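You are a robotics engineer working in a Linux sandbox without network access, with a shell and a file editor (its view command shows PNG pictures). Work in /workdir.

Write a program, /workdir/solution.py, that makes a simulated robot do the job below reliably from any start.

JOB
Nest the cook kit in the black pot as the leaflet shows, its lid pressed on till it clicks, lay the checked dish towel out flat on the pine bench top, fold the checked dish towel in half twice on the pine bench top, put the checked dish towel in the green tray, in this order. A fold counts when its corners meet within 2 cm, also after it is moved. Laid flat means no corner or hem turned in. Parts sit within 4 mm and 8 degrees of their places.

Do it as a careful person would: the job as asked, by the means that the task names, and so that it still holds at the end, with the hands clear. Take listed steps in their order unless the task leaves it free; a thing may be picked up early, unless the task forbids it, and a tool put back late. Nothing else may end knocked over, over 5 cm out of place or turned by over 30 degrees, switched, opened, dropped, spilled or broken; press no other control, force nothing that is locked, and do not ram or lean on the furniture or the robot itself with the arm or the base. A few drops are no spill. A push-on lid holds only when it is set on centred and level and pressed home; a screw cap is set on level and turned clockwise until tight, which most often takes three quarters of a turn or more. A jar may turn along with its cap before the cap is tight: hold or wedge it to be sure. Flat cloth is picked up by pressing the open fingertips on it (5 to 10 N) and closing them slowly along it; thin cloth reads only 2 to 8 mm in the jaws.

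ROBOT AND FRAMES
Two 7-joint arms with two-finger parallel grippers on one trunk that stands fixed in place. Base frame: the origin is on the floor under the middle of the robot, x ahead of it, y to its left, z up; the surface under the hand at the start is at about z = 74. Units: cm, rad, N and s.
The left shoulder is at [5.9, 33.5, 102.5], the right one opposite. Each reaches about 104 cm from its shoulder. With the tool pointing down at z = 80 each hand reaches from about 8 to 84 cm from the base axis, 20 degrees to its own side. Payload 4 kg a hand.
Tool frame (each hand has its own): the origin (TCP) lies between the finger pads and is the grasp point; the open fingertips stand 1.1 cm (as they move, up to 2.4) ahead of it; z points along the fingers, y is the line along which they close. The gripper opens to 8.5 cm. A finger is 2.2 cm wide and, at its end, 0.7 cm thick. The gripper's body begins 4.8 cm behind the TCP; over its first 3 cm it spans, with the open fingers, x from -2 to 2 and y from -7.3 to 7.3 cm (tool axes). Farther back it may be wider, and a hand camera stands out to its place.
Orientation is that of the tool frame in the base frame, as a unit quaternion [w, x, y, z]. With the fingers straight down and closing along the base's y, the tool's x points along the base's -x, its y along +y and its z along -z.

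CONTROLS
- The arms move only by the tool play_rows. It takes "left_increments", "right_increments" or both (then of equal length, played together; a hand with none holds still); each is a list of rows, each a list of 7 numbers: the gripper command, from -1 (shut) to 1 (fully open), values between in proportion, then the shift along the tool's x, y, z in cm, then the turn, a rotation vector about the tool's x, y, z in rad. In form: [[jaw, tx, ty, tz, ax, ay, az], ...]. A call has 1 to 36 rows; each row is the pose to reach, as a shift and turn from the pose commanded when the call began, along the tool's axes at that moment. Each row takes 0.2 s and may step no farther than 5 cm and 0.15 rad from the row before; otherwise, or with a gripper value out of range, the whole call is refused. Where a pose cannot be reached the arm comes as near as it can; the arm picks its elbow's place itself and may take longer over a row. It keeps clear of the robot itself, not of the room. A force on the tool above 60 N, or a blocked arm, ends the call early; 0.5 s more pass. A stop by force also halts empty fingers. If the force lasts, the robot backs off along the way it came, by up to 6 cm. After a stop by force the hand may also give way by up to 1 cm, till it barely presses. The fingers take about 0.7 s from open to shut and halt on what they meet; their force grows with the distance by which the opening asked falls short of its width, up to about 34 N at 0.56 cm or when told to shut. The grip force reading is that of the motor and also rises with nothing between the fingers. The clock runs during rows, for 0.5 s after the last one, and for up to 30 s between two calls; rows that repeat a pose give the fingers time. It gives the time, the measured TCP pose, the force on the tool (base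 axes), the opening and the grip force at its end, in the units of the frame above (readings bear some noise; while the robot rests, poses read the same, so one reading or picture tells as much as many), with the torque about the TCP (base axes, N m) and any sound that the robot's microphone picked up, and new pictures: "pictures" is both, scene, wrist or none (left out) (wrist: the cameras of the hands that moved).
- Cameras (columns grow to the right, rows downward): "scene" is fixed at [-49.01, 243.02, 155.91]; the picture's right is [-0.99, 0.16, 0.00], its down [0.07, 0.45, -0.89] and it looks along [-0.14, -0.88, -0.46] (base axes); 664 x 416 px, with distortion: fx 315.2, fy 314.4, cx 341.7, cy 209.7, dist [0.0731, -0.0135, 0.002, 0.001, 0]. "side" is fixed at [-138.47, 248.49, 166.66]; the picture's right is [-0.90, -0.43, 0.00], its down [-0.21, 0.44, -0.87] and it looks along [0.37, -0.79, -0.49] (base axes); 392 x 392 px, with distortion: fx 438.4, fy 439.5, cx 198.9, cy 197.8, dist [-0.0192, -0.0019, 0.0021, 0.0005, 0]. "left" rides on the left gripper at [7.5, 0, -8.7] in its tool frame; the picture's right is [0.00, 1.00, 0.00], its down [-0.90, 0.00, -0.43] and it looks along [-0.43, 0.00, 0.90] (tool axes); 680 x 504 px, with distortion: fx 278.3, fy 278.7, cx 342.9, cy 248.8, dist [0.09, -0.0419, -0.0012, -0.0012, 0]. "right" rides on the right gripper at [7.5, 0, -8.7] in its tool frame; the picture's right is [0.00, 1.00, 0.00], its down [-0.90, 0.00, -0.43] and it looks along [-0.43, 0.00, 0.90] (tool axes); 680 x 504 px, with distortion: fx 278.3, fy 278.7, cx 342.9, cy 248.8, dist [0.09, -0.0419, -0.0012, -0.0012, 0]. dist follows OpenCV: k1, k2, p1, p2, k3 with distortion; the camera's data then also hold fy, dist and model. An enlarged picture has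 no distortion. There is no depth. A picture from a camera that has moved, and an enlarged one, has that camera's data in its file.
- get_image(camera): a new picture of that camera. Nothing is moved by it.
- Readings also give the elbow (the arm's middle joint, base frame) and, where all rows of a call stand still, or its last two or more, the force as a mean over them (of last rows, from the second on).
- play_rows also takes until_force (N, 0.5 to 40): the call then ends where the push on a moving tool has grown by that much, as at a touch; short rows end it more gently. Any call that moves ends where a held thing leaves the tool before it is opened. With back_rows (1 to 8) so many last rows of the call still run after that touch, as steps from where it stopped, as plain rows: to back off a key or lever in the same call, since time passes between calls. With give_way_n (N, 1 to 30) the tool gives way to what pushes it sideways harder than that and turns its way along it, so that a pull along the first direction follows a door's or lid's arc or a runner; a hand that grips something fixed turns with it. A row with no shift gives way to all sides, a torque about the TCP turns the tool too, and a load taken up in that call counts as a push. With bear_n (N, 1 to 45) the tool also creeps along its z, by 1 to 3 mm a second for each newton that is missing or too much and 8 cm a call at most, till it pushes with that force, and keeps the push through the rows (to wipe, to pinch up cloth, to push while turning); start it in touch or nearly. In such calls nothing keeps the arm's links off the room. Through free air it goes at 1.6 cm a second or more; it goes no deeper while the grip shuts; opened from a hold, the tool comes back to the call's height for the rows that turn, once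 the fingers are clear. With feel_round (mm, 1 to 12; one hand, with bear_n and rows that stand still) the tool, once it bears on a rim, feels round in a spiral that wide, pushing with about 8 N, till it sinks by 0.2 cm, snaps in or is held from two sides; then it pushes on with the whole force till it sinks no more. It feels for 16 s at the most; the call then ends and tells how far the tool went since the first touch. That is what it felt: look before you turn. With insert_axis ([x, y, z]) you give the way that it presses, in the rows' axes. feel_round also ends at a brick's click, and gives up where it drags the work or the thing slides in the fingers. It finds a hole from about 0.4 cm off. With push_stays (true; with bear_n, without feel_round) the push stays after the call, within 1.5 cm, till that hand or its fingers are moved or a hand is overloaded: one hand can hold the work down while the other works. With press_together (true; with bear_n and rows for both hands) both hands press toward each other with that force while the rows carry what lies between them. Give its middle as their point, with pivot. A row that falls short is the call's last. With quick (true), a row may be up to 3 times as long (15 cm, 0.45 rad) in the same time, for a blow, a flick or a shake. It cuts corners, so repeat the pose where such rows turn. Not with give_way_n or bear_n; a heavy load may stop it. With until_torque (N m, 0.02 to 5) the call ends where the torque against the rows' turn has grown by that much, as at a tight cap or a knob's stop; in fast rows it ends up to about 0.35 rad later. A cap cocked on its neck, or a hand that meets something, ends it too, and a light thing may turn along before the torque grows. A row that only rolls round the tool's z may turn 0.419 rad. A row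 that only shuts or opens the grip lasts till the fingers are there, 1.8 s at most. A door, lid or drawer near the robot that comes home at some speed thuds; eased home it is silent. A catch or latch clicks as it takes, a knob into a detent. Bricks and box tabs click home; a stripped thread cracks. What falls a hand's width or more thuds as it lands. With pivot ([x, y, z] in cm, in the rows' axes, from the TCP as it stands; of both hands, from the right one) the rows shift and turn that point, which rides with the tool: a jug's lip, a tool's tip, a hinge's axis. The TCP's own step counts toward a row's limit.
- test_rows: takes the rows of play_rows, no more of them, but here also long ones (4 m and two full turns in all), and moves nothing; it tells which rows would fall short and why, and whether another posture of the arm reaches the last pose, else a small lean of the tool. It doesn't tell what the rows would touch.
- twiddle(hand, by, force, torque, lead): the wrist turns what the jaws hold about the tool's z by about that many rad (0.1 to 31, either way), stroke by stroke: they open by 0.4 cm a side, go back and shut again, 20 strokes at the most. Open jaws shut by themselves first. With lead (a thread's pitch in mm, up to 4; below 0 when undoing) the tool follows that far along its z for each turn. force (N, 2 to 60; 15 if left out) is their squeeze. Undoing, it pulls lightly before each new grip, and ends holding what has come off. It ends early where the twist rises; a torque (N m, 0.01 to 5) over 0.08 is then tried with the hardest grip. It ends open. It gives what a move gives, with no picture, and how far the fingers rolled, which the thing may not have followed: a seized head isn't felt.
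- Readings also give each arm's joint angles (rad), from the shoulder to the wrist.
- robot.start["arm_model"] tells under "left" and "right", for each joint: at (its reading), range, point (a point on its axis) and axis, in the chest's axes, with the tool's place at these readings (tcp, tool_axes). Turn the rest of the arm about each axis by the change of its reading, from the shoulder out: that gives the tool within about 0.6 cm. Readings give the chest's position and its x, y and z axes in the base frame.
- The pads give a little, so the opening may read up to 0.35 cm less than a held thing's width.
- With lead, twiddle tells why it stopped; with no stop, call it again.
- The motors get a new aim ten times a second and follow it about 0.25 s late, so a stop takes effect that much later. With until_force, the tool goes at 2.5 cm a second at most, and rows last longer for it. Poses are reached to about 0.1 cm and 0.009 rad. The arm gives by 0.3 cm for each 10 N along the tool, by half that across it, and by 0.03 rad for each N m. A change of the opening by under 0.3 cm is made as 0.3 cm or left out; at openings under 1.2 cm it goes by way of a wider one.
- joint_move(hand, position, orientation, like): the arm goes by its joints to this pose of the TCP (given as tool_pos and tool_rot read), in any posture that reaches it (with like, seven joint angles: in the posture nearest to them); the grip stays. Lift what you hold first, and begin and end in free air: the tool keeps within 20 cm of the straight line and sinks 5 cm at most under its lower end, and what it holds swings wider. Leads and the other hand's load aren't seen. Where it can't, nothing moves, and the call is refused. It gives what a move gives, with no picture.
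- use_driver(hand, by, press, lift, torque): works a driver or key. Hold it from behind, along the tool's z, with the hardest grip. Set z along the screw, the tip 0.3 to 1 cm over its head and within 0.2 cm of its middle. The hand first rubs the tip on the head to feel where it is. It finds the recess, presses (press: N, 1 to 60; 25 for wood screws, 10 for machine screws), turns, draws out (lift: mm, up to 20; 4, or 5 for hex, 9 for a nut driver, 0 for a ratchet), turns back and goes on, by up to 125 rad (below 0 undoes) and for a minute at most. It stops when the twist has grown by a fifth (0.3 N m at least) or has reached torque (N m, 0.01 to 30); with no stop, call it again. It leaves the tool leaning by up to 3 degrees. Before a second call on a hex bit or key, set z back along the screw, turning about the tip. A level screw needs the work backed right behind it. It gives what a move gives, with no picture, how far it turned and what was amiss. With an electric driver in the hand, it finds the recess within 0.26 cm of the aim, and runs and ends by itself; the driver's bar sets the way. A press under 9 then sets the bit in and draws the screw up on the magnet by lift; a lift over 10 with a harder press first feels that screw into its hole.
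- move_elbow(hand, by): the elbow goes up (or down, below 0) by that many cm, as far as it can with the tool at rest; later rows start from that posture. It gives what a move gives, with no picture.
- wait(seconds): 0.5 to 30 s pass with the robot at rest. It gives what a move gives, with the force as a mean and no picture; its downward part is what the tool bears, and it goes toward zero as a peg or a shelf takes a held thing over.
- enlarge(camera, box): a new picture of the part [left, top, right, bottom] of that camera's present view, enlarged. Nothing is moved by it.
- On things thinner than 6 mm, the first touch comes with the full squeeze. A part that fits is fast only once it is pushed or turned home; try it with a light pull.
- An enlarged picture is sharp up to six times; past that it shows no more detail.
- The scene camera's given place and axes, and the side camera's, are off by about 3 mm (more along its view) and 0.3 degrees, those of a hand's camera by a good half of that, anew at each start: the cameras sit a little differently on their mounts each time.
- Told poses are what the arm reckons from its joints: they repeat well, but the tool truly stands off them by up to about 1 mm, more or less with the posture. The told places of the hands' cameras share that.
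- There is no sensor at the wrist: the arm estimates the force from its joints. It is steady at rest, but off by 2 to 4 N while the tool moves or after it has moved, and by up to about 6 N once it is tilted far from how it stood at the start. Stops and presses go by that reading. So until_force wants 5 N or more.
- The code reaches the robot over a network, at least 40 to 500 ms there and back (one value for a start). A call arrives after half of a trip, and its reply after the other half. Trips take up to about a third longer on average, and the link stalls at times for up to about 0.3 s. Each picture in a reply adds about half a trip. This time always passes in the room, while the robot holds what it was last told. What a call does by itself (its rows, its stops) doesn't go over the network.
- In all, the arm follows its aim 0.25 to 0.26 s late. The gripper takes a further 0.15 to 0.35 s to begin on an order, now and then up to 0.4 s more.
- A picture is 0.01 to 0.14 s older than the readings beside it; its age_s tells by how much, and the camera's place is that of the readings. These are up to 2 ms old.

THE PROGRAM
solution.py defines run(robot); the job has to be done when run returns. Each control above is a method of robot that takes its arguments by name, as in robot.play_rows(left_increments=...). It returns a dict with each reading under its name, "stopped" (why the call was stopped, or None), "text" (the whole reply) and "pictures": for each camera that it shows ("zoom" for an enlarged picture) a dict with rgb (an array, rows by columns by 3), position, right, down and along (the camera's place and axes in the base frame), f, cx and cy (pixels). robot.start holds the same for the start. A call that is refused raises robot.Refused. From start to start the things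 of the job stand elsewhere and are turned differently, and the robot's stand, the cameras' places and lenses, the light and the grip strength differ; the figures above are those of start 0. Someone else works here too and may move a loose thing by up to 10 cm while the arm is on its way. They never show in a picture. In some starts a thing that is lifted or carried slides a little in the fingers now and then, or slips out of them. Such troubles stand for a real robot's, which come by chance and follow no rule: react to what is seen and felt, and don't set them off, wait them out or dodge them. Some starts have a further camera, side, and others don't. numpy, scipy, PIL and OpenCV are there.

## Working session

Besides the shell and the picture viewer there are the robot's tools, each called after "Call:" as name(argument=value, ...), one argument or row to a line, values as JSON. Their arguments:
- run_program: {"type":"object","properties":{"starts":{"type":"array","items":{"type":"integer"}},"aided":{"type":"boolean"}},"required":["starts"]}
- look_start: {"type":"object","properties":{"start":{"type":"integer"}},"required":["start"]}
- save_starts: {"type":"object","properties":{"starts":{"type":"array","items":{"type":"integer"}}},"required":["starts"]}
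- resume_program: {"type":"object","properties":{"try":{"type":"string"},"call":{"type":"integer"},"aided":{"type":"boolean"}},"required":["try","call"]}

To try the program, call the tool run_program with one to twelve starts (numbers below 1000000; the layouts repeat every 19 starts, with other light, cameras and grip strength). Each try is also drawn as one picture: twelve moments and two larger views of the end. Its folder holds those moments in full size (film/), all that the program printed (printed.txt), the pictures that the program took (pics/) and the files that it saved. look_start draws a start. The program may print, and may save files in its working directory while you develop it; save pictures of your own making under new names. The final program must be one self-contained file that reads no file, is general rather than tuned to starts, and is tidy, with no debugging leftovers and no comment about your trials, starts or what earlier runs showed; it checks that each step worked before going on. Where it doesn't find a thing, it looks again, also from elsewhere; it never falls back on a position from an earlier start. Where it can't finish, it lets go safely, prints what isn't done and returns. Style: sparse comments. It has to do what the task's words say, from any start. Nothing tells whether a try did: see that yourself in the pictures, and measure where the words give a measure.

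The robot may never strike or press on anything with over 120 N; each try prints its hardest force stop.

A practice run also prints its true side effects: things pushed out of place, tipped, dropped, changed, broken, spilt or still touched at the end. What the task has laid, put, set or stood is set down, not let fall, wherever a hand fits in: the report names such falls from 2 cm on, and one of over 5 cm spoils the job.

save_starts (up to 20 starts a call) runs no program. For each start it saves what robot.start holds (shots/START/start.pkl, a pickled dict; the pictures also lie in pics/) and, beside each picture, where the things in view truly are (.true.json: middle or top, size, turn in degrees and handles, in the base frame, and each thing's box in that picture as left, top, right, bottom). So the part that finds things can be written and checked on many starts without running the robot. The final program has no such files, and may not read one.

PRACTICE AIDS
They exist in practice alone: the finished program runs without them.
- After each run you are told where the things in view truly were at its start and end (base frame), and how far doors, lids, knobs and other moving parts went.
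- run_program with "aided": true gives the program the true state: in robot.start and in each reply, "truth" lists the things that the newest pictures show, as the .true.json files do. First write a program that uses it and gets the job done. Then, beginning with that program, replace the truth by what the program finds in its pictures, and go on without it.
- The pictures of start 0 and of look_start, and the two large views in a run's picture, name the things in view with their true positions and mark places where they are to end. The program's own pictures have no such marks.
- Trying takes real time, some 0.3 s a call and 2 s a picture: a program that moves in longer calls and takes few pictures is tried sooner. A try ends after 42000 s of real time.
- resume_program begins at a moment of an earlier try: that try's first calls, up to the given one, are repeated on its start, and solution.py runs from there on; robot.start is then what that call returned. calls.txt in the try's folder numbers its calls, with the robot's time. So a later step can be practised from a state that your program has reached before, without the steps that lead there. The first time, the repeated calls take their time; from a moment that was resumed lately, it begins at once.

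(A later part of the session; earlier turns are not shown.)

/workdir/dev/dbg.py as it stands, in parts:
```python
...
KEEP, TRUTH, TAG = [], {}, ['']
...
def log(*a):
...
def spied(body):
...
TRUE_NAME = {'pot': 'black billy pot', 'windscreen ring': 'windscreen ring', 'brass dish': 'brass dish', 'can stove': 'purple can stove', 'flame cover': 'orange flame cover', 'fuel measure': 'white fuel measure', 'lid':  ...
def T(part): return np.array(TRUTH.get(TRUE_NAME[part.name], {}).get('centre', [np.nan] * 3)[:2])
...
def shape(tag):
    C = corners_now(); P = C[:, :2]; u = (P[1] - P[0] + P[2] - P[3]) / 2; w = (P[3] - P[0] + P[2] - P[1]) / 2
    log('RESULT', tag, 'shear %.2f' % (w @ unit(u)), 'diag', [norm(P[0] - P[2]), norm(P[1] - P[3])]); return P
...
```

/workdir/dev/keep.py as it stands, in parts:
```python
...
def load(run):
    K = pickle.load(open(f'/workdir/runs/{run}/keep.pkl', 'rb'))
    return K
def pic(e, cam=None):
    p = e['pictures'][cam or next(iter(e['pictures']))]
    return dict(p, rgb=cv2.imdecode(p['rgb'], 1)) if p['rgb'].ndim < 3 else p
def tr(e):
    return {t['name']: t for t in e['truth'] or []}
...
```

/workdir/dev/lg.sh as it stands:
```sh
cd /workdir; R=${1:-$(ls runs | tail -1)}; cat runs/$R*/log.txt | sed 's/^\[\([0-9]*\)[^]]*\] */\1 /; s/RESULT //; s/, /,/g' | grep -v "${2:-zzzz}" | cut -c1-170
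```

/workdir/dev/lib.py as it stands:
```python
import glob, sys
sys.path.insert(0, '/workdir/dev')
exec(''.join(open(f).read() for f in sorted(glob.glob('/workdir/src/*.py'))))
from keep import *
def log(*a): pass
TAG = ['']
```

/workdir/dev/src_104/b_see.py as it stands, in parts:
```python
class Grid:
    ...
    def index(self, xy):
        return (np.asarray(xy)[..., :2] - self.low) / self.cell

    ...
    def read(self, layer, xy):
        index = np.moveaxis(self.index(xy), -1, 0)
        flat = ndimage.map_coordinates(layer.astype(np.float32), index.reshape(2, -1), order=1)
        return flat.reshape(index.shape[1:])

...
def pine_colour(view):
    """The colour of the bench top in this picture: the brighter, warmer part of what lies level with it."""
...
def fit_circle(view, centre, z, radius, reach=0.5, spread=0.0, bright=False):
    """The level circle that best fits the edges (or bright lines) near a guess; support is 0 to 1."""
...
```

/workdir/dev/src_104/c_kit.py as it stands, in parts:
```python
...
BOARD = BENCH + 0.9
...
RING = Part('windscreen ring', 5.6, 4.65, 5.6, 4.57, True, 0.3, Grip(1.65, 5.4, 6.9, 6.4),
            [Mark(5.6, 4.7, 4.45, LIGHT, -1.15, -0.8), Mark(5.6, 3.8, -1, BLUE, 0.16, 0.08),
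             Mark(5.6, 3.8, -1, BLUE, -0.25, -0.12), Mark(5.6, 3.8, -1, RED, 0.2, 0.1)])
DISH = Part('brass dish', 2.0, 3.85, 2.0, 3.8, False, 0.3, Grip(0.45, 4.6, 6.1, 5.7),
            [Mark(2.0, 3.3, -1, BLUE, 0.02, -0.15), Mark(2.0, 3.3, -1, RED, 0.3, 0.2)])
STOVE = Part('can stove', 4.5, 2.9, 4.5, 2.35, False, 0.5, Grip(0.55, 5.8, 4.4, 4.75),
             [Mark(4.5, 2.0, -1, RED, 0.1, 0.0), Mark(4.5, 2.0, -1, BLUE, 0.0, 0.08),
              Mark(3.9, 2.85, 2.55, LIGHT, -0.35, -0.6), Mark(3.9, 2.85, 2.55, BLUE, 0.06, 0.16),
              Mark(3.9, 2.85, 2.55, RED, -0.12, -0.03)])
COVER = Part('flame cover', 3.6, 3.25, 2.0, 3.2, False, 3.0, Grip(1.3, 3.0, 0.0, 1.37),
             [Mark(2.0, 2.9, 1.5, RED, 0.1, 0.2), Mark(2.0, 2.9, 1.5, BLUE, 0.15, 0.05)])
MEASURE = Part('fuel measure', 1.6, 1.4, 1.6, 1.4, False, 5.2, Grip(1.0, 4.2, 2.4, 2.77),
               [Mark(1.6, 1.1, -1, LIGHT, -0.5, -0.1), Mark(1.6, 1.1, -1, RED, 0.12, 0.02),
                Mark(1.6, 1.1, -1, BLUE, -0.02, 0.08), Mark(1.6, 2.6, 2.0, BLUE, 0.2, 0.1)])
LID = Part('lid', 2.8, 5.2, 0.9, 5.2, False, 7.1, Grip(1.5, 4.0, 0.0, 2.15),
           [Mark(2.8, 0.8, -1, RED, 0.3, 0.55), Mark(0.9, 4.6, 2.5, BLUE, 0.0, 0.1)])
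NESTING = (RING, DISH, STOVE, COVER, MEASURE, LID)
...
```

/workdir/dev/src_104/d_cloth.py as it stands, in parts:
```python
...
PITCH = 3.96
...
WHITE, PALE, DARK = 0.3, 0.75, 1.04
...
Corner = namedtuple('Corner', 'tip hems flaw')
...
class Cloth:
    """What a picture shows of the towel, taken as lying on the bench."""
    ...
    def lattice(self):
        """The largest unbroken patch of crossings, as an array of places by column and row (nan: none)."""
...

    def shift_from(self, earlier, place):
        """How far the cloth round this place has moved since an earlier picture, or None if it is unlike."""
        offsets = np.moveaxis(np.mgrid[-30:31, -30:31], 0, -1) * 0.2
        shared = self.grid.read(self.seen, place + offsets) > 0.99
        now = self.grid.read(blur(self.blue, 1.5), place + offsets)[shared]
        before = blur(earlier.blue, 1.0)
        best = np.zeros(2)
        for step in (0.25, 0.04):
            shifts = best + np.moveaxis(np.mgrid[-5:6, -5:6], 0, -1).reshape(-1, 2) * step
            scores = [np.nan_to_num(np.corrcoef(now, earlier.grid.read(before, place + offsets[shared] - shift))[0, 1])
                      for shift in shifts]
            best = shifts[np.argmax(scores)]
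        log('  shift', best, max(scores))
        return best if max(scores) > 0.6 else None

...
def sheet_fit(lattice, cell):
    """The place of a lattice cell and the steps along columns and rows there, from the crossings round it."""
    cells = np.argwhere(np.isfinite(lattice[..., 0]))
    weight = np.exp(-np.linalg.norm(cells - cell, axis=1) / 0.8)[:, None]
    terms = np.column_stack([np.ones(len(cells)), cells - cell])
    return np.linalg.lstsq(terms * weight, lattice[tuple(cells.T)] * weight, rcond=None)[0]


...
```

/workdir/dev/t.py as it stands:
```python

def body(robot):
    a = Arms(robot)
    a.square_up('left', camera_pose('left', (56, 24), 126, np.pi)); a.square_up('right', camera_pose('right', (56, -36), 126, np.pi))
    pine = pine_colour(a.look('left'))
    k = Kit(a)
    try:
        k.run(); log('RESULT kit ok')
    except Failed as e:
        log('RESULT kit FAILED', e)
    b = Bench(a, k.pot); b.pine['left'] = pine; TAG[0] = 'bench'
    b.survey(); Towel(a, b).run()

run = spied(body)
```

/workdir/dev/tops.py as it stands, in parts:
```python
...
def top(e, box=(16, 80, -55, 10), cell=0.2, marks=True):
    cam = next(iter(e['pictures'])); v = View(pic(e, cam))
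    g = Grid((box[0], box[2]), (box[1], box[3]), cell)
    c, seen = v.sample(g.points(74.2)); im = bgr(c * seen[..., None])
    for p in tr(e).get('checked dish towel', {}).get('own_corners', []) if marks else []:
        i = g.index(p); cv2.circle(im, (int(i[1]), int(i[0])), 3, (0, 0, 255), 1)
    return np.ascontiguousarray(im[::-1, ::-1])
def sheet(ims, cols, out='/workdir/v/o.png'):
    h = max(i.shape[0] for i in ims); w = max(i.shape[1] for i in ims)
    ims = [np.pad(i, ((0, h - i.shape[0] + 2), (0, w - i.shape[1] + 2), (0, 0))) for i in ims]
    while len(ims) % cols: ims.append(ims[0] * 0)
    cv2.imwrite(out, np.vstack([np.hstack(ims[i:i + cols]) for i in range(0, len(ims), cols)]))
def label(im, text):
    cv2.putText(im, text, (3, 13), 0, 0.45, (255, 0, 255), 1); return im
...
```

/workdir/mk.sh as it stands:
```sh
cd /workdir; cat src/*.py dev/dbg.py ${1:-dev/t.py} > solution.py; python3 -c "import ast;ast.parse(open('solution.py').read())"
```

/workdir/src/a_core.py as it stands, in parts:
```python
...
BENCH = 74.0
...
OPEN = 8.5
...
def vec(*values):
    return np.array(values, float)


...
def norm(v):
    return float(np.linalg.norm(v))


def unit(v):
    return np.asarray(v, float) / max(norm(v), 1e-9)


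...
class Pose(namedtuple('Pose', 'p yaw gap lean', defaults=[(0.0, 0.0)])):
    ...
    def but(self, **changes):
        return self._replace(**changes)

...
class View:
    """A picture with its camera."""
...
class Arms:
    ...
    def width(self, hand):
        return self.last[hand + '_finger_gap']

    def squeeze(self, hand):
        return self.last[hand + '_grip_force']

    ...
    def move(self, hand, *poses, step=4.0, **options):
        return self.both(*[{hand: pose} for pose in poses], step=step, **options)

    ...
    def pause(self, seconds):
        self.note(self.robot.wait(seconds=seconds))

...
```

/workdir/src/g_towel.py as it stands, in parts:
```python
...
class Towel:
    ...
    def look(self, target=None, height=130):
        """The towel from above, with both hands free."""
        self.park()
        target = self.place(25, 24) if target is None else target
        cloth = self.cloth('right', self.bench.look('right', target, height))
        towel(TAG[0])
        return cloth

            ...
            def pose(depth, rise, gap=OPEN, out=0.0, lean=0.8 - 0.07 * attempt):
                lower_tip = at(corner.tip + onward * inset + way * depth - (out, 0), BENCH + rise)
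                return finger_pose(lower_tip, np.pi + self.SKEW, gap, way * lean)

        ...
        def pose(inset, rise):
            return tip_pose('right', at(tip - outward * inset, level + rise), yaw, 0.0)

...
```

```bash
cd /workdir && grep -H "  holds\|lowered\|  lid " runs/026*/log.txt runs/072*/log.txt runs/104*/log.txt | python3 -c "
import sys,re
n=0
for l in sys.stdin:
    f,r=l.split(':',1); r=r.strip()
    if 'holds' in r:
        n+=1
        z=float(r.split()[-1]); 
        if abs(z)>0.2: print(f[5:18],r)
    elif 'lowered' in r:
        if abs(float(r.split()[-1]))>0.3: print(f[5:18],r)
    else:
        if float(r.split('lid')[1].split()[0])>0.4: print(f[5:18],r)
print(n)
"; for f in runs/072*/log.txt runs/104*/log.txt; do n=$(grep -c '!!.*held thing left' $f); p=$(grep -c pinched $f); echo -n "$(echo $f | cut -c15-17):$n/$p "; done; echo; grep -B1 '!!.*held thing left' runs/072*/log.txt runs/104*/log.txt | cut -c15-110 | grep -v '^$' | sed 's/.log.txt//; s/the held thing.*//' | paste - - | cut -c1-150 | head -24
```

```text
026_start41/l [29 55s p10]   lowered 0.61
026_start41/l [48 81s p16]   lowered 2.00
026_start42/l [47 81s p16]   lowered 1.92
026_start44/l [29 60s p10]   lowered 0.42
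026_start44/l [48 90s p16]   lowered 1.99
026_start45/l [47 92s p16]   lowered 1.96
026_start47/l [48 91s p16]   lowered 2.02
026_start49/l [25 52s p10]   holds [-0.25, 0.12] 0.68 true [-0.07, -0.06] 0.22
026_start49/l [49 93s p16]   lowered 2.08
072_start112/ [48 87s p15]   lowered 1.94
072_start113/ [46 91s p15]   lowered 1.99
072_start114/ [28 62s p9]   lowered 0.35
072_start114/ [48 94s p15]   lowered 2.00
072_start115/ [47 80s p15]   lowered 1.96
072_start116/ [47 90s p15]   lowered 2.13
072_start117/ [47 85s p15]   lowered 1.95
072_start118/ [47 81s p15]   lowered 1.94
072_start119/ [47 91s p15]   lowered 2.04
072_start120/ [27 64s p9]   lowered 0.32
072_start120/ [47 98s p15]   lowered 1.96
072_start121/ [20 43s p7]   holds [-0.2, -0.02] 0.43 true [0.13, -0.04] 0.21
072_start121/ [47 82s p15]   lowered 1.93
072_start122/ [48 80s p15]   lowered 1.98
072_start123/ [47 88s p15]   lowered 2.00
104_start124/ [47 85s p15]   lowered 1.97
104_start125/ [47 90s p15]   lowered 1.99
104_start126/ [24 45s p9]   holds [-0.37, 0.11] 0.53 true [0.03, -0.07] 0.29
104_start126/ [48 82s p15]   lowered 1.97
104_start127/ [47 100s p15]   lowered 2.05
104_start128/ [20 41s p7]   holds [-0.32, 0.09] 0.50 true [0.15, -0.01] 0.25
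104_start128/ [47 79s p15]   lowered 1.97
104_start129/ [48 84s p15]   lowered 1.93
104_start129/ [100 161s p28]   lowered 2.53
104_start130/ [48 81s p15]   lowered 1.99
104_start131/ [20 44s p7]   holds [-0.18, 0.18] 0.42 true [-0.06, 0.06] 0.22
104_start131/ [24 48s p9]   holds [-0.21, 0.13] 0.48 true [-0.05, 0.02] 0.25
104_start131/ [56 98s p19]   lowered 7.19
104_start132/ [48 86s p15]   lowered 2.01
104_start133/ [28 54s p9]   lowered 0.33
104_start133/ [48 80s p15]   lowered 1.95
104_start134/ [46 91s p15]   lowered 2.05
104_start135/ [60 101s p19]   lowered 1.96
120
112:0/22 113:0/17 114:0/16 115:1/14 116:0/14 117:0/18 118:1/14 119:0/13 120:0/9 121:0/16 122:1/16 123:0/12 124:1/17 125:2/32 126:0/8 127:1/27 128:0/21 129:0/26 130:3/29 131:0/0 132:0/10 133:1/46 134:0/12 135:0/12 
115-[196 344s p45]   lay 0 1 28.74 plain	115:[199 355s p45]    !! stopped in row 10 (left hand): 
118-[310 599s p63]   shift [-0.12, -0.25] 0.89	118:[314 609s p63]    !! stopped in row 6 (right hand): 
122-[352 694s p65] RESULT laid max 1.9 [[-0.4, -0.0, 0.2], [-0.4, -0.2, -0.2], [1.2, 0.7	122:[355 700s p65]    !! stopped in row 3 (right hand): 
124-[61 103s p18]   width 4.65 18.40	124:[62 105s p18]    !! stopped in row 7 (left hand): 
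125-[237 493s p47]   pinched l 0.14/24 r 0.25/26	125:[238 498s p47]    !! stopped in row 20 (left hand): 
125-[388 888s p64]   pinched l 0.25/19 r 0.14/35	125:[390 895s p64]    !! stopped in row 2 (right hand): 
127-[208 478s p44]   pinched l 0.12/38 r 0.24/19	127:[209 483s p44]    !! stopped in row 21 (left hand): 
130-[238 439s p55]   pinched l 0.24/36 r 0.16/22	130:[239 444s p55]    !! stopped in row 21 (right hand): 
130-[337 692s p66]   pinched l 0.24/37 r 0.16/16	130:[338 697s p66]    !! stopped in row 21 (right hand): 
130-[457 978s p79]   pinched l 0.24/37 r 0.20/21	130:[458 979s p79]    !! stopped in row 3 (right hand): 
133-[350 688s p57]   pinched l 0.99/27	133:[354 700s p57]    !! stopped in row 2 (left hand): 
```

```bash
cd /workdir && sed -n 56,64p runs/104_start124/calls.txt; cat > dev/t_k1.py <<'E'

def body(robot):
    a = Arms(robot); a.gap['left'] = 4.4; a.pause(0.5)
    def tell(tag):
        a.look('left'); p = a.pose('left').p; t = TRUTH['purple can stove']
        log(tag, p, np.array(t['centre']) - p, a.width('left'), a.squeeze('left'), {k: v for k, v in t.items() if k not in ('box', 'name', 'centre')} if tag == 'start' else '')
    tell('start')
    here = a.pose('left'); goal = vec(62.0, 8.9, here.p[2]); way = unit(goal - here.p); log(norm(goal - here.p))
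    for k in range(1, 9):
        a.move('left', here.but(p=here.p + way * 2.0 * k), step=1.0); tell('slow')
    for k in range(3):
        a.move('left', here, step=2.5); tell('fast'); a.move('left', here.but(p=here.p + way * 16), step=2.5); tell('fast')
run = spied(body)
E
sh mk.sh dev/t_k1.py
```

```text
56 96.8 s play_rows
57 97.0 s get_image
58 98.6 s play_rows
59 100.1 s play_rows
60 101.2 s play_rows
61 102.6 s play_rows
62 104.9 s play_rows
63 107.6 s play_rows
64 110.2 s play_rows
```

Call:
resume_program(
  try="104_start124",
  call=61,
  aided=true,
)

```text
start 124: the program ran to its end; ended at 131 s after 30 calls; force stops 0; side effects: none; picture: runs/109_start124/film.png
truly, at the start (base frame, cm): windscreen ring middle [62.5, 23.5, 77.7], turned -90.0 degrees; brass dish middle [42.5, 22.7, 75.9], turned 88.0 degrees; purple can stove middle [51.5, 24.5, 77.2], turned -90.0 degrees; orange flame cover middle [51.8, 9.2, 76.7], turned 11.0 degrees; white fuel measure middle [50.5, 16.2, 75.7], turned -90.0 degrees; billy lid middle [41.3, 10.0, 76.3], turned -90.0 degrees; checked dish towel middle [61.7, -18.7, 76.1], its own corners [[62.0, -32.3, 74.1], [56.5, -22.7, 74.1], [66.5, -8.5, 74.1], [73.3, -15.3, 74.2]], 22% lying open; pine bench top top [71.5, -20.5, 74.0], turned 90.0 degrees; camp tray top [52.7, -47.8, 74.4], turned -100.0 degrees; cook kit board middle [52.5, 16.0, 75.0], turned -90.0 degrees; black billy pot middle [62.3, 8.8, 78.8], turned -90.0 degrees
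truly, at the end (base frame, cm): windscreen ring middle [62.3, 8.8, 78.0], turned -91.0 degrees; brass dish middle [62.1, 8.8, 76.2], turned 89.0 degrees; purple can stove middle [56.8, 15.3, 77.8], turned -151.0 degrees; orange flame cover middle [51.8, 9.2, 76.7], turned 11.0 degrees; white fuel measure middle [50.5, 16.2, 75.7], turned -90.0 degrees; billy lid middle [41.3, 10.0, 76.3], turned -90.0 degrees; checked dish towel middle [61.7, -18.7, 76.1], its own corners [[62.0, -32.3, 74.1], [56.5, -22.7, 74.1], [66.5, -8.5, 74.1], [73.3, -15.3, 74.2]], 22% lying open; pine bench top top [71.5, -20.5, 74.0], turned 90.0 degrees; camp tray top [52.7, -47.8, 74.4], turned -100.0 degrees; black billy pot middle [62.2, 8.8, 78.8], turned -91.0 degrees; cook kit board middle [52.5, 16.0, 75.0], turned -90.0 degrees; green tray middle [52.7, -47.8, 75.5], turned -100.0 degrees
```

```bash
cd /workdir && sh dev/lg.sh "" pick; cat > dev/circ.py <<'E'
exec(open('/workdir/dev/tops.py').read().split("if __name__")[0])
import glob
from multiprocessing import Pool
NAMES={'locate windscreen ring':RING,'locate brass dish':DISH,'locate can stove':STOVE,'locate flame cover':COVER,'locate fuel measure':MEASURE,'locate lid':LID}
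def one(d):
    K=load(os.path.basename(d)); out=[]
    for l in open(d+'/log.txt'):
        for key,part in NAMES.items():
            if key in l and float(l.split()[-1])>0.3:
                i=int(l.split()[2][1:-1]); e=K[i]; v=View(pic(e,'left')); t=np.array(tr(e)[TRUE_NAME[part.name]]['centre'])
                if abs(t[2]-part.height/2-BOARD)>0.2: continue
                fits=[fit_circle(v,t[:2]+(0.15,-0.1),BOARD+part.rim_z,part.rim_radius,0.6,sp,part.bright) for sp in (0,0.1,0.2)]
                out.append((part.name,d[-3:],[(f.centre-t[:2],f.radius-part.rim_radius,f.support) for f in fits]))
    return out
R=sum(Pool(4).map(one,sorted(glob.glob('/workdir/runs/104_*')+glob.glob('/workdir/runs/072_*'))),[])
for part in NESTING:
    rows=[r for r in R if r[0]==part.name]
    d=np.array([norm(r[2][0][0]-r[2][2][0]) for r in rows]); rad=np.array([r[2][2][1] for r in rows])
    print(part.name,len(rows),'diff0-2 mean %.2f max %.2f'%(d.mean(),d.max()),'radius',np.round(np.percentile(rad,[0,25,50,75,100]),2),'support',[round(np.min([r[2][k][2] for r in rows]),2) for k in range(3)])
E
timeout 500 python3 dev/circ.py
```

```text
2 start [51.42,24.46,90.09] [0.08,0.04,-3.89] 4.65 18.30 {'size': [5.8,5.8,4.5],'yaw': -90.0,'tilt': 1,'foot_top_z': [83.9,88.5]}
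2 18.82
4 slow [52.55,22.77,90.04] [0.05,0.03,-3.84] 4.65 18.40 
6 slow [53.7,21.14,90.1] [0.1,0.06,-3.9] 4.65 18.10 
8 slow [54.73,19.57,90.16] [0.07,0.03,-3.86] 4.65 17.90 
10 slow [55.95,17.8,90.04] [0.05,0.1,-3.84] 4.65 18.10 
12 slow [57.04,16.22,90.11] [0.06,0.08,-3.91] 4.65 18.20 
13 !! stopped in row 3 (left hand): the held thing left the tool; the commanded pose is now the measured one
14 slow [58.18,14.6,90.12] [-1.28,0.8,-12.32] 4.09 0.10 
16 slow [59.26,12.94,90.05] [-2.46,2.36,-12.25] 4.40 0.20 
18 slow [60.4,11.14,90.08] [-3.6,4.16,-12.28] 4.40 0.10 
20 fast [51.51,24.54,90.11] [5.29,-9.24,-12.31] 4.40 0.10 
22 fast [60.38,11.19,90.06] [-3.58,4.11,-12.26] 4.40 0.10 
24 fast [51.41,24.52,90.11] [5.39,-9.22,-12.31] 4.40 0.10 
26 fast [60.4,11.17,89.94] [-3.6,4.13,-12.14] 4.40 0.10 
28 fast [51.42,24.45,90.11] [5.38,-9.15,-12.31] 4.40 0.00 
30 fast [60.42,11.21,90.13] [-3.62,4.09,-12.33] 4.40 0.00 multiprocessing.pool.RemoteTraceback: 
"""
Traceback (most recent call last):
  File "/workdir/dev/circ.py", line 10, in one
    i=int(l.split()[2][1:-1]); e=K[i]; v=View(pic(e,'left')); t=np.array(tr(e)[TRUE_NAME[part.name]]['centre'])
                                                                               ^^^^^^^^^
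NameError: name 'TRUE_NAME' is not defined
"""

The above exception was the direct cause of the following exception:

Traceback (most recent call last):
  File "/workdir/dev/circ.py", line 15, in <module>
    R=sum(Pool(4).map(one,sorted(glob.glob('/workdir/runs/104_*')+glob.glob('/workdir/runs/072_*'))),[])
          ~~~~~~~~~~~^^^^^^^^^^^^^^^^^^^^^^^^^^^^^^^^^^^^^^^^^^^^^^^^^^^^^^^^^^^^^^^^^^^^^^^^^^^^^^^
NameError: name 'TRUE_NAME' is not defined
```

```bash
cd /workdir && sed -i "s/^import glob$/import glob\nTRUE_NAME = {'pot': 'black billy pot', 'windscreen ring': 'windscreen ring', 'brass dish': 'brass dish', 'can stove': 'purple can stove', 'flame cover': 'orange flame cover', 'fuel measure': 'white fuel measure', 'lid': 'billy lid'}/" dev/circ.py && timeout 550 python3 dev/circ.py; sh dev/lg.sh 104_start131 pick | head -24 | cut -c1-140; sh dev/lg.sh 104_start129 pick | sed -n 12,44p | cut -c1-140
```

```text
windscreen ring 24 diff0-2 mean 0.01 max 0.02 radius [-0.11 -0.07 -0.02  0.01  0.04] support [np.float64(0.53), np.float64(0.61), np.float64(0.61)]
brass dish 27 diff0-2 mean 0.04 max 0.21 radius [-0.2  -0.03  0.01  0.03  0.06] support [np.float64(0.63), np.float64(0.66), np.float64(0.66)]
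can stove 23 diff0-2 mean 0.04 max 0.13 radius [-0.01  0.02  0.05  0.06  0.09] support [np.float64(0.65), np.float64(0.78), np.float64(0.78)]
flame cover 21 diff0-2 mean 0.05 max 0.10 radius [-0.12 -0.07 -0.05 -0.02  0.04] support [np.float64(0.57), np.float64(0.58), np.float64(0.58)]
fuel measure 21 diff0-2 mean 0.00 max 0.01 radius [-0.02  0.    0.01  0.02  0.03] support [np.float64(0.73), np.float64(0.73), np.float64(0.73)]
lid 22 diff0-2 mean 0.02 max 0.07 radius [-0.09 -0.06 -0.01  0.02  0.08] support [np.float64(0.37), np.float64(0.53), np.float64(0.53)]
12 locate windscreen ring [0.01,-0.08] 0.70 74.90 0.95
15 hover [-0.2,0.19] 0.69 true [-0.01,0.08] yaw 2.47 [0.0,0.0]
20 holds [-0.18,0.18] 0.42 true [-0.06,0.06] 0.22
22 pot [-0.08,0.08] 0.65 true [-0.08,0.13]
24 holds [-0.21,0.13] 0.48 true [-0.05,0.02] 0.25
27 lowered 0.26
31 inspect pot [0.06,-0.13] part [-0.08,0.06] 0.77 true [-0.1,0.0] 0.00 dish [0.0,0.0] [-21.5,12.6]
33 locate brass dish [0.05,-0.11] 0.68 74.90 0.93
36 hover [-0.19,0.82] 0.19 true [3.05,2.61] yaw 2.96 [0.0,0.0]
39 locate brass dish [-1.11,-0.59] 0.23 74.90 0.16
43 locate brass dish [0.05,-0.1] 0.65 74.90 0.92
46 hover [-0.14,0.07] 0.56 true [-0.05,0.1] yaw 2.65 [0.0,0.0]
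51 holds [-0.25,0.21] 0.51 true [-0.13,0.06] 0.12
53 pot [-0.1,-0.07] 0.37 true [-0.26,-1.04]
55 holds [-0.44,-0.19] 0.49 true [-0.05,0.08] 0.09
56 lowered 7.19
71 kit FAILED the pot is not found
73 bench 26.75 -27.65 0.90 0.17 pot says [-3.58,-11.7]
75 !! stopped in row 15 (right hand): the arm was blocked (hand on something outside); the commanded pose is now the measured one
76 tray [44.5,-40.8] [29.2,28.6] 0.00 true [44.6,-40.5,74.4] -91.00
78 tray [44.58,-40.58] [28.7,28.67] -0.87 true [44.6,-40.5,74.4] -91.00
81 rim 0.28 36.70
82 !! stopped in row 17 (right hand): the force on the tool passed its limit at 65 N (the readings are from after the stop); the commanded p
85 !! stopped in row 13 (right hand): the arm was blocked (hand on something outside); the commanded pose is now the measured one
46 holds [-0.48,-0.04] 0.47 true [-0.1,-0.05] 0.18
48 lowered 1.93
53 inspect pot [-0.09,0.09] part [-0.2,-0.1] 0.79 true [-0.3,-0.1] 0.00 dish [-0.2,-0.1] [-0.3,-0.1]
55 locate can stove [-0.14,0.2] 0.71 74.90 0.94
58 hover [-0.01,-0.08] 0.66 true [0.14,-0.2] yaw 2.79 [0.0,0.0]
62 width 4.73 18.20
64 pot [-0.01,-0.02] 0.68 true [0.09,-0.09]
65 width 4.73 18.60
70 lowered 0.00
74 inspect pot [-0.09,0.09] part [0.4,-0.03] 0.71 true [0.0,0.1] 0.05 dish [0.09,0.1] [0.0,0.1]
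77 hover [-0.67,0.43] 0.70 true [-0.31,0.04] yaw 2.66 [0.0,0.0]
80 locate can stove [-20.66,5.87] 0.20 74.90 0.00
88 locate can stove [-0.37,0.39] 0.69 74.90 0.32
91 hover [-0.28,-0.24] 0.67 true [0.37,-0.39] yaw 2.66 [0.0,0.0]
95 width 4.76 18.80
97 pot [-0.12,0.23] 0.43 true [-0.32,-1.08]
98 width 4.76 19.10
100 lowered 2.53
107 inspect pot [-0.03,0.14] part [-0.09,0.26] 0.71 true [-0.1,0.2] 0.05 dish [0.1,0.13] [0.1,0.2]
110 hover [-0.38,0.02] 0.71 true [0.02,-0.2] yaw 2.66 [0.0,0.0]
114 width 4.76 17.80
116 pot [-0.02,0.01] 0.68 true [0.03,-0.14]
117 width 4.76 17.20
119 lowered -0.03
123 inspect pot [-0.06,0.16] part [0.38,-0.08] 0.72 true [0.0,0.1] 0.05 dish [0.08,0.1] [0.1,0.2]
126 hover [-0.53,0.13] 0.72 true [-0.32,0.02] yaw 2.66 [0.0,0.0]
130 width 4.76 18.30
132 pot [0.01,0.02] 0.64 true [0.06,-0.16]
133 width 4.76 18.50
134 lowered 0.03
138 inspect pot [-0.01,0.14] part [0.09,0.07] 0.71 true [-0.3,0.3] 0.05 dish [0.18,0.09] [0.1,0.2]
140 locate flame cover [-0.1,0.18] 0.57 74.90 0.88
143 hover [-0.22,0.09] 0.49 true [0.1,-0.18] yaw 2.61 [0.0,0.0]
```

```bash
cd /workdir && cat > dev/circ2.py <<'E'
exec(open('/workdir/dev/tops.py').read().split("if __name__")[0])
import glob
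from multiprocessing import Pool
TN = {'pot': 'black billy pot', 'windscreen ring': 'windscreen ring', 'brass dish': 'brass dish', 'can stove': 'purple can stove', 'flame cover': 'orange flame cover', 'fuel measure': 'white fuel measure', 'lid': 'billy lid'}
P={p.name:p for p in NESTING}
def one(d):
    K=load(os.path.basename(d)); out=[]
    for l in open(d+'/log.txt'):
        if '  inspect' in l or ']   pot ' in l:
            i=int(l.split()[2][1:-1]); e=K[i]; v=View(pic(e,'left')); T=tr(e); part=P[e['tag']]
            if TN['pot'] not in T: continue
            pot=np.array(T[TN['pot']]['centre'][:2])
            if 'inspect' in l:
                if TN[part.name] not in T: continue
                t=np.array(T[TN[part.name]]['centre'][:2])
                if norm(t-pot)>2: continue
                pf=fit_circle(v,pot,BOARD+7.8,5.0,0.8).centre
                fits=[fit_circle(v,pf,BOARD+part.seat+part.rim_z,part.rim_radius,min(4.9-part.radius,1.6),sp,part.bright) for sp in (0,0.14)]
                out.append(('in',part.name,d[-3:],[(norm(f.centre-pf-(t-pot)),f.radius-part.rim_radius,f.support) for f in fits]))
            else:
                fits=[fit_circle(v,pot+s,BOARD+7.8,5.0,r) for s,r in (((0,0),0.7),((0.3,1.0),1.6))]
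                out.append(('pot',part.name,d[-3:],[(norm(f.centre-fits[0].centre),0,f.support) for f in fits]))
    return out
R=sum(Pool(4).map(one,sorted(glob.glob('/workdir/runs/104_*')+glob.glob('/workdir/runs/072_*'))),[])
for kind in ('in','pot'):
  for part in NESTING:
    rows=np.array([r[3] for r in R if r[:2]==(kind,part.name)])
    if len(rows): print(kind,part.name,len(rows),*['| err %.2f %.2f %.2f sup %.2f %.2f'%(np.median(rows[:,k,0]),np.percentile(rows[:,k,0],90),rows[:,k,0].max(),rows[:,k,2].min(),np.median(rows[:,k,2])) for k in (0,1)],'rad',np.round(np.percentile(rows[:,1,1],[0,50,100]),2))
E
timeout 550 python3 dev/circ2.py
```

```text
in windscreen ring 24 | err 0.08 0.10 0.16 sup 0.69 0.80 | err 0.08 0.10 0.16 sup 0.74 0.82 rad [-0.11 -0.04  0.03]
in brass dish 23 | err 0.09 0.21 0.26 sup 0.65 0.72 | err 0.15 0.19 0.22 sup 0.69 0.75 rad [-0.14 -0.1  -0.01]
in can stove 35 | err 0.08 0.30 0.43 sup 0.66 0.77 | err 0.06 0.10 0.12 sup 0.83 0.85 rad [0.01 0.08 0.11]
in flame cover 21 | err 0.08 0.11 0.14 sup 0.74 0.78 | err 0.08 0.13 0.14 sup 0.77 0.79 rad [-0.09  0.02  0.1 ]
in fuel measure 21 | err 0.04 0.07 0.11 sup 0.60 0.66 | err 0.05 0.08 0.13 sup 0.63 0.68 rad [-0.12 -0.03  0.  ]
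pot windscreen ring 24 | err 0.00 0.00 0.00 sup 0.47 0.74 | err 0.01 0.12 0.32 sup 0.47 0.73 rad [0. 0. 0.]
pot brass dish 24 | err 0.00 0.00 0.00 sup 0.39 0.60 | err 0.01 0.05 0.38 sup 0.38 0.60 rad [0. 0. 0.]
pot can stove 35 | err 0.00 0.00 0.00 sup 0.46 0.65 | err 0.01 0.02 0.06 sup 0.46 0.65 rad [0. 0. 0.]
pot flame cover 21 | err 0.00 0.00 0.00 sup 0.43 0.62 | err 0.01 0.02 0.23 sup 0.40 0.61 rad [0. 0. 0.]
pot fuel measure 21 | err 0.00 0.00 0.00 sup 0.45 0.69 | err 0.01 0.07 0.34 sup 0.44 0.69 rad [0. 0. 0.]
pot lid 21 | err 0.00 0.00 0.00 sup 0.42 0.55 | err 0.01 0.04 0.07 sup 0.42 0.55 rad [0. 0. 0.]
```

```bash
cd /workdir && python3 - <<'E'
import glob,re
for d in sorted(glob.glob('runs/104_*')):
    out=[]
    for l in open(d+'/log.txt'):
        r=l.split('] ',1)[-1].strip()
        if r.startswith('RESULT lay'):
            w=r.split(); out.append('|%s%s%s %s t%s'%(w[2],'+' if w[3]=='1' else '-',w[4][0],w[5][1:] if w[5][0]=='0' else '1',w[7]))
        elif r.startswith('faults'):
            w=r.split(); out.append('f%s/%.2f'%(w[1],max(eval(r[r.index('['):]))))
        elif r.startswith('span'): out.append('S%d'%float(r.split()[1]))
        elif r.startswith('UPSET'): out.append('U:'+('slip' if 'held' in r else r[6:20]))
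        elif r.startswith('RESULT flat'): out.append('FLAT')
        elif r.startswith('RESULT quartered'): out.append('Q'); break
    print(d[-3:],' '.join(out))
W=[]
for d in sorted(glob.glob('runs/104_*')+glob.glob('runs/072_*')):
    L=open(d+'/log.txt').read().split('\n')
    for i,l in enumerate(L):
        if 'pinched ' in l and 'RESULT' not in l and 'pinched ' not in L[i+1]:
            ws=[float(x) for x in re.findall(r'(\d\.\d\d)/',l)]
            nxt=next((m for m in L[i+1:i+5] if 'held thing' in m or 'pinched' in m),'')
            W.append((min(ws),'held thing' in nxt))
import numpy as np
W=np.array(W)
for lo,hi in ((0,.085),(.085,.145),(.145,.165),(.165,.185),(.185,.215),(.215,.3),(.3,2)):
    m=(W[:,0]>lo)&(W[:,0]<=hi); print(lo,hi,m.sum(),int(W[m,1].sum()))
E
```

```text
124 S47 |1+b .53 t3.3 S49 |0+b .84 t3.2 f32/0.31 |1-b .93 t2.3 f19/0.37 |1-b .98 t1.9 f0/0.10 FLAT Q
125 S49 |0+p .95 t1.9 f4/0.37 |1-p .93 t2.0 f28/0.37 U:slip S43 S49 |0+p .86 t2.4 f28/0.43 S49 |0+p .86 t3.0 f24/0.49 U:slip S27 S37 S49 |1+b .97 t2.3 f0/0.17 FLAT Q
126 S49 |1+b .98 t1.1 f0/0.12 FLAT f0/0.11 FLAT Q
127 S49 |1+b .88 t2.7 f19/0.49 U:slip S44 S49 |0+b .84 t2.6 |1-b .97 t1.2 f1/0.31 S49 |0+p .86 t1.8 |1-b .99 t1.2 f1/0.31 |1-p .98 t1.3 f0/0.18 FLAT f0/0.17 FLAT Q
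128 S45 |0+p .92 t1.8 f18/0.37 |1-b .94 t1.6 f18/0.37 |1-p .94 t1.7 f17/0.37 |1-p .93 t1.7 f21/0.37 U:None S40 S49 |0+p .92 t1.2 |1-p .94 t1.2
129 S49 |0+b .82 t3.1 f37/0.49 |1-b .96 t1.5 f1/0.31 U:None S49 |1+b .87 t2.0 f19/0.43 S49 |1+b .95 t1.4 f4/0.37 |0-p .98 t1.0 f0/0.14 FLAT f0/0.13 FLAT Q
130 S49 |1+p .94 t1.4 f12/0.22 U:slip S40 S49 |1+p .97 t1.7 f8/0.15 U:slip S30 S42 S49 |1+p .91 t2.4 f25/0.37 U:slip U:not in view
131 
132 S49 |1+b .97 t1.4 f0/0.16 FLAT f0/0.16 FLAT f0/0.16 FLAT Q
133 S39 S40 S43 U:tangled S36 S37 S40 U:tangled S40 U:slip S49 |0+b .95 t1.7 f3/0.13 FLAT f5/0.12 S49 |1+b .95 t1.7 f10/0.10 |1-b .98 t1.5 f0/0.11 FLAT f0/0.10 FLAT U:missed S49 |1+b .83 t1.8 f31/0.49
134 S45 |0+b .78 t2.2 |1-b .98 t1.0 f0/0.11 FLAT Q
135 S40 S42 S49 |0+b .97 t1.2 f3/0.14 FLAT f0/0.13 FLAT f0/0.12 FLAT Q
0 0.085 0 0
0.085 0.145 5 4
0.145 0.165 9 2
0.165 0.185 6 0
0.185 0.215 34 1
0.215 0.3 87 0
0.3 2 60 1
```

```bash
cd /workdir && cat > dev/states.py <<'E'
"""states.py RUN starts lo hi"""
exec(open('/workdir/dev/tops.py').read().split("if __name__")[0])
A=sys.argv; ims=[]
for n in A[2].split(','):
    K=load(A[1]+'_start'+n)
    for i,e in enumerate(K):
        if e['tag']=='state' and e['pictures']:
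            t=tr(e).get('checked dish towel')
            if t and float(A[3])<=t['lies_open']<=float(A[4]):
                c=np.array(t['centre'][:2]); ims.append(label(top(e,(c[0]-27,c[0]+27,c[1]-27,c[1]+27),0.22),f"{n}:{i} {t['lies_open']}"))
sheet(ims[:30],6)
E
python3 dev/states.py 104 124,125,127,128,129,130,133,134 0.75 0.965
```

```text
(no output)
```

View /workdir/v/o.png

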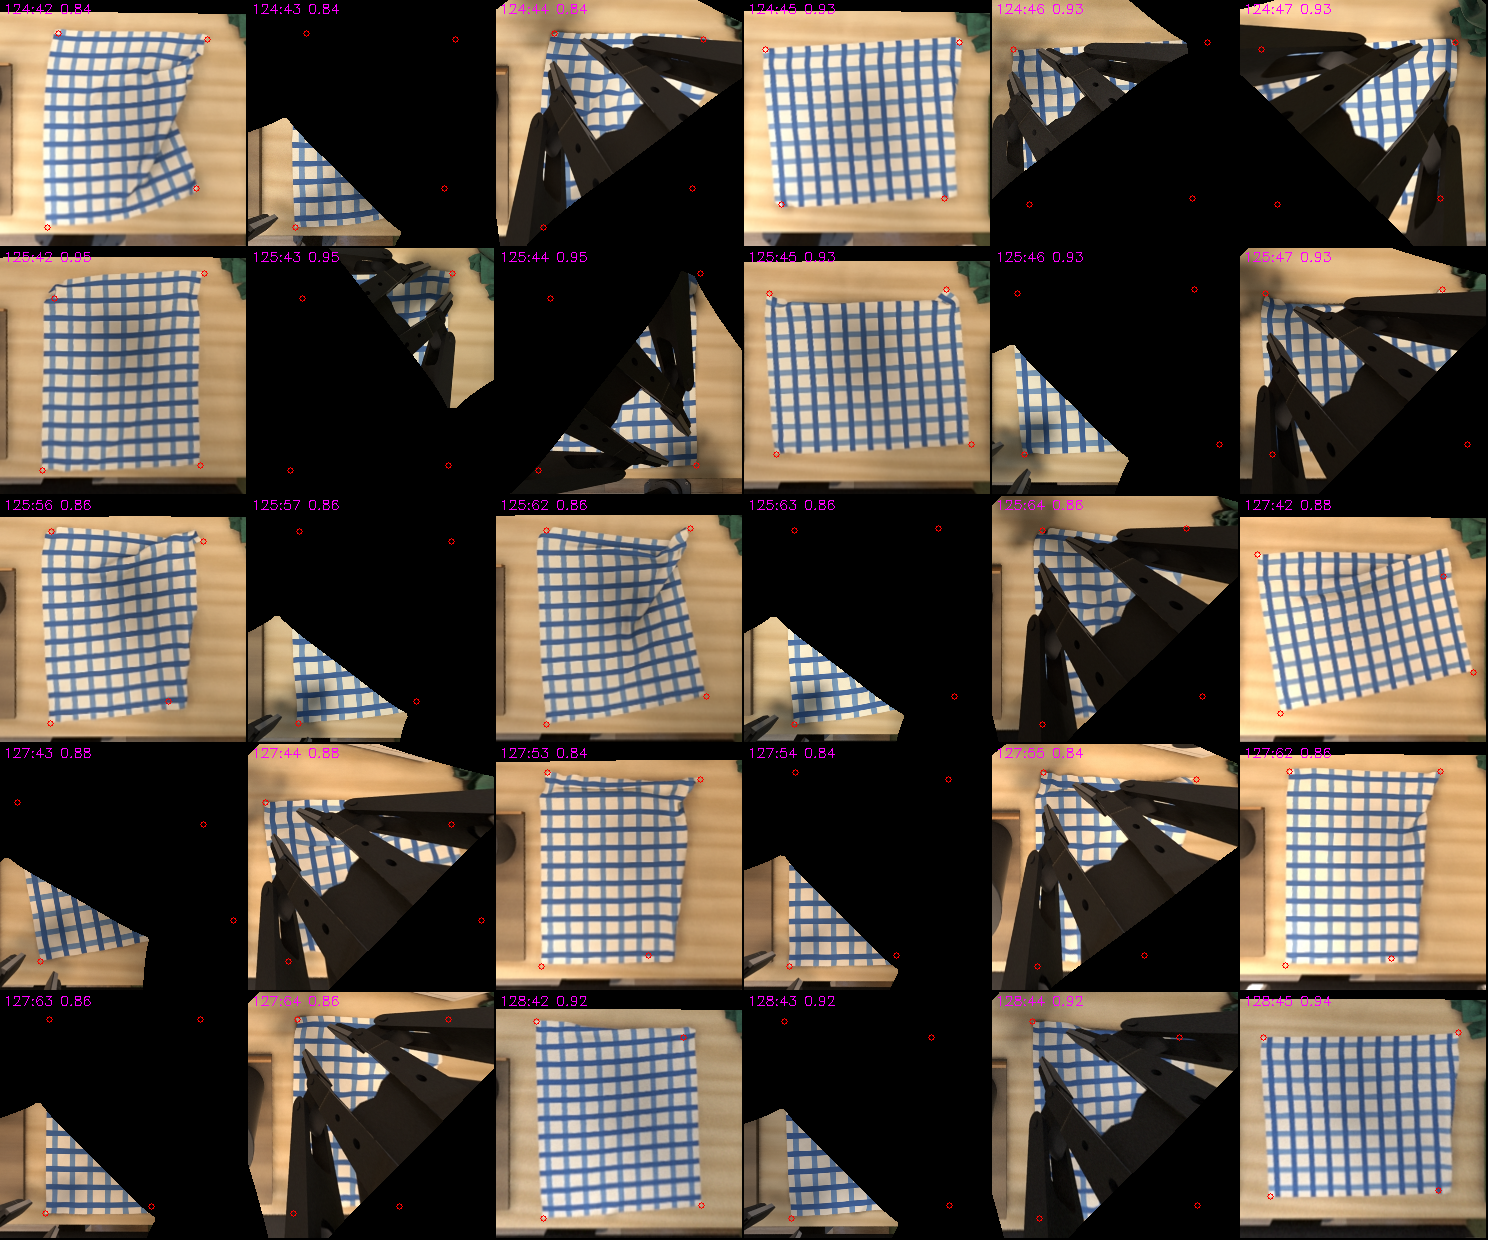

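```bash
cd /workdir && sed -i "s/if e\['tag'\]=='state' and e\['pictures'\]:/if e['tag']=='state' and 'right' in e['pictures'] and e['pictures']['right']['position'][2]>120:/; s/0.22),f/0.24),f/" dev/states.py && python3 dev/states.py 104 128,129,130,133 0.75 0.975; sh dev/lg.sh 104_start128 pick | grep -E "lay|pinched|UPSET|!!" | cut -c1-110 | sed -n 4,34p
```

```text
167 pinched r 0.36/27
184 pinched l 0.00/1
192 pinched l 0.28/7
193 pinched l 0.24/20
196 lay 0 1 26.98 plain
204 lay 0 1 plain 0.92 top 1.8 37.1 32.4 43.2 34.9
215 pinched l 0.24/16 r 0.24/13
216 pinched l 0.24/16 r 0.24/27
219 lay 1 1.00 37.27 back
227 lay 1 1.00 back 0.94 top 1.6 36.8 34.9 42.9 34.9
238 pinched l 0.20/27 r 0.28/9
239 pinched l 0.20/27 r 0.24/23
241 lay 1 1.00 37.37 plain
249 lay 1 1.00 plain 0.94 top 1.7 36.8 34.8 42.8 35.0
260 pinched l 0.24/16 r 0.00/1
268 pinched r 0.00/22
276 pinched r 0.24/27
278 lay 1 1.00 37.16 plain
286 lay 1 1.00 plain 0.93 top 1.7 36.4 34.7 43.0 34.8
297 pinched l 0.16/13
298 pinched l 0.12/27
300 UPSET None
315 pinched l 0.32/22
329 pinched r 0.28/6
330 pinched r 0.24/26
349 pinched l 0.24/27
366 pinched l 0.20/27
368 lay 0 1 29.01 plain
376 lay 0 1 plain 0.92 top 1.2 39.5 33.8 41.6 35.5
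387 pinched l 0.24/27 r 0.28/27
390 lay 1 1.00 37.25 plain
```

View /workdir/v/o.png

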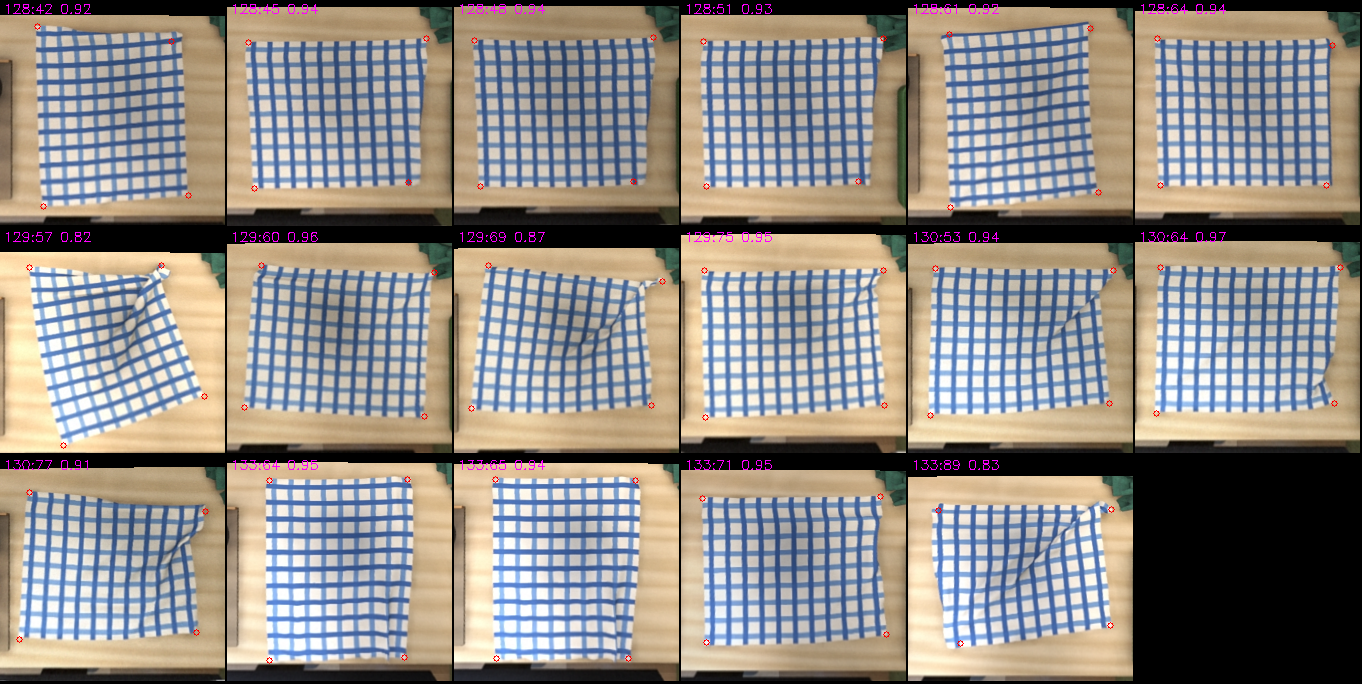

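```bash
cd /workdir && python3 - <<'E'
p='src/d_cloth.py'; s=open(p).read()
s=s.replace('''    def shift_from(self''','''    def fan(self, corner):
        """How far any layer sticks out past this corner of the top one, against each of its hems."""
        steps, reaches = np.arange(-1.5, 4.0, 0.05), []
        for inward, along in (corner.hems, corner.hems[::-1]):
            spots = corner.tip - steps[:, None, None] * inward + np.outer(np.linspace(-2, 2.5, 24), along)
            covered = (self.grid.read(self.blue, spots) > 0.6 * WHITE).sum(1) >= 3
            reaches.append(steps[np.argmin(covered) if not covered.all() else -1])
        return vec(*reaches)

    def shift_from(self''')
open(p,'w').write(s)
E
cat dev/lib.py; cat > dev/fan.py <<'E'
exec(open('/workdir/dev/tops.py').read().split("if __name__")[0])
ims=[]
for n in (124,125,126,127,129,132,134,135):
    K=load('104_start%d'%n); pine=pine_colour(View(pic(next(e for e in K if e['tag']=='bench'))))
    I=[i for i,e in enumerate(K) if e['tag']=='stack'][:2]
    for i in I[:1]:
        e=K[i]; C=np.array(tr(e)['checked dish towel']['own_corners']); m=C[:,:2].mean(0)
        cl=Cloth(View(pic(e)),pine,m-8,m+14,OPEN,BENCH+0.7); L=cl.lattice(); toward=vec(-1,-1)
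        _,*steps=sheet_fit(L,(0.5,0.5))
        place,a,b=sheet_fit(L[::-int(np.sign(steps[0]@toward)),::-int(np.sign(steps[1]@toward))],(0,0))
        co=Corner(place-PITCH/2*(unit(a)+unit(b)),(unit(a),unit(b)),0)
        rel=-(C[:,:2]-co.tip)@np.array(co.hems).T
        print(n,L.shape[:2],'fan',np.round(cl.fan(co),2),'true max',np.round(rel.max(0),1),'min',np.round(rel.min(0),1),'top',np.round(rel[C[:,2].argmax()],1),'z',np.round(C[:,2]-74,1))
        ims.append(label(top(e,(m[0]-4,m[0]+8,m[1]-4,m[1]+8),0.04),str(n)))
sheet(ims,4)
E
python3 dev/fan.py; for s in 124 134 135 127; do sh dev/lg.sh 104_start$s pick | grep -E "fold1 bot|juts|rest |aim \[" | cut -c1-110; done
```

```text
import glob, sys
sys.path.insert(0, '/workdir/dev')
exec(''.join(open(f).read() for f in sorted(glob.glob('/workdir/src/*.py'))))
from keep import *
def log(*a): pass
TAG = ['']
124 (4, 3) fan [0.05 0.2 ] true max [-0.3  0.6] min [-3.1 -0.5] top [-3.1 -0.5] z [1.3 1.3 0.1 1.5]
125 (4, 3) fan [0.05 0.05] true max [ 0.2 -0.5] min [-0.1 -1.2] top [ 0.1 -0.8] z [1.6 0.5 0.9 1. ]
126 (4, 3) fan [0.   0.25] true max [-0.4  0.3] min [-1.2 -0.7] top [-0.8 -0.7] z [0.1 0.2 1.8 0.1]
127 (3, 3) fan [1.2 0.2] true max [ 1.4 -0.1] min [ 0.  -0.8] top [ 0.3 -0.2] z [0.1 1.  0.7 0.3]
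129 (3, 2) fan [0.15 0.6 ] true max [-0.1  0.7] min [-0.8 -0.6] top [-0.8 -0.6] z [0.3 1.1 2.6 0.2]
132 (4, 3) fan [0.05 0.9 ] true max [-0.4  1.1] min [-1.3 -0.7] top [-1.3 -0.7] z [0.2 0.9 2.3 0.1]
134 (3, 3) fan [1.  0.2] true max [ 0.4 -0.4] min [-1.1 -1.4] top [ 0.4 -0.7] z [2.2 1.5 0.1 2.2]
135 (3, 3) fan [1.1 0.4] true max [1.3 0.2] min [-0.7 -0.2] top [ 0.  -0.1] z [0.1 1.4 1.1 0.1]
293 fold1 bottom-top L [-0.2,1.3,-0.8] R [0.2,-0.9,-1.3]
293 juts [0.04,0.39,0.09]
299 rest [2.0,4.0] 0.82 [2.0,2.2]
301 aim [36.02,-24.35] [0.99,-0.13] true [[36.6,-24.7],[36.3,-23.1]]
262 fold1 bottom-top L [0.2,-0.3,-0.2] R [-1.1,-2.2,-1.1]
262 juts [-0.06,0.42,0.04]
268 rest [2.0,4.0] 0.27 [1.2,1.2]
270 aim [31.16,-22.97] [1.0,-0.03] true [[31.5,-23.0],[33.2,-21.2]]
306 fold1 bottom-top L [0.6,-0.6,-0.4] R [0.6,-0.9,0.0]
306 juts [-0.06,0.67,0.04]
312 rest [2.0,4.0] 0.67 [1.8,2.0]
314 aim [36.3,-22.5] [1.0,-0.07] true [[37.0,-22.7],[36.7,-21.6]]
460 fold1 bottom-top L [0.3,-0.6,-0.7] R [0.8,-0.7,-0.2]
460 juts [-0.33,0.29,0.09]
466 rest [2.0,4.0] 0.12 [1.2,2.4]
468 aim [26.09,-21.55] [1.0,-0.07] true [[26.7,-22.0],[26.1,-21.1]]
```

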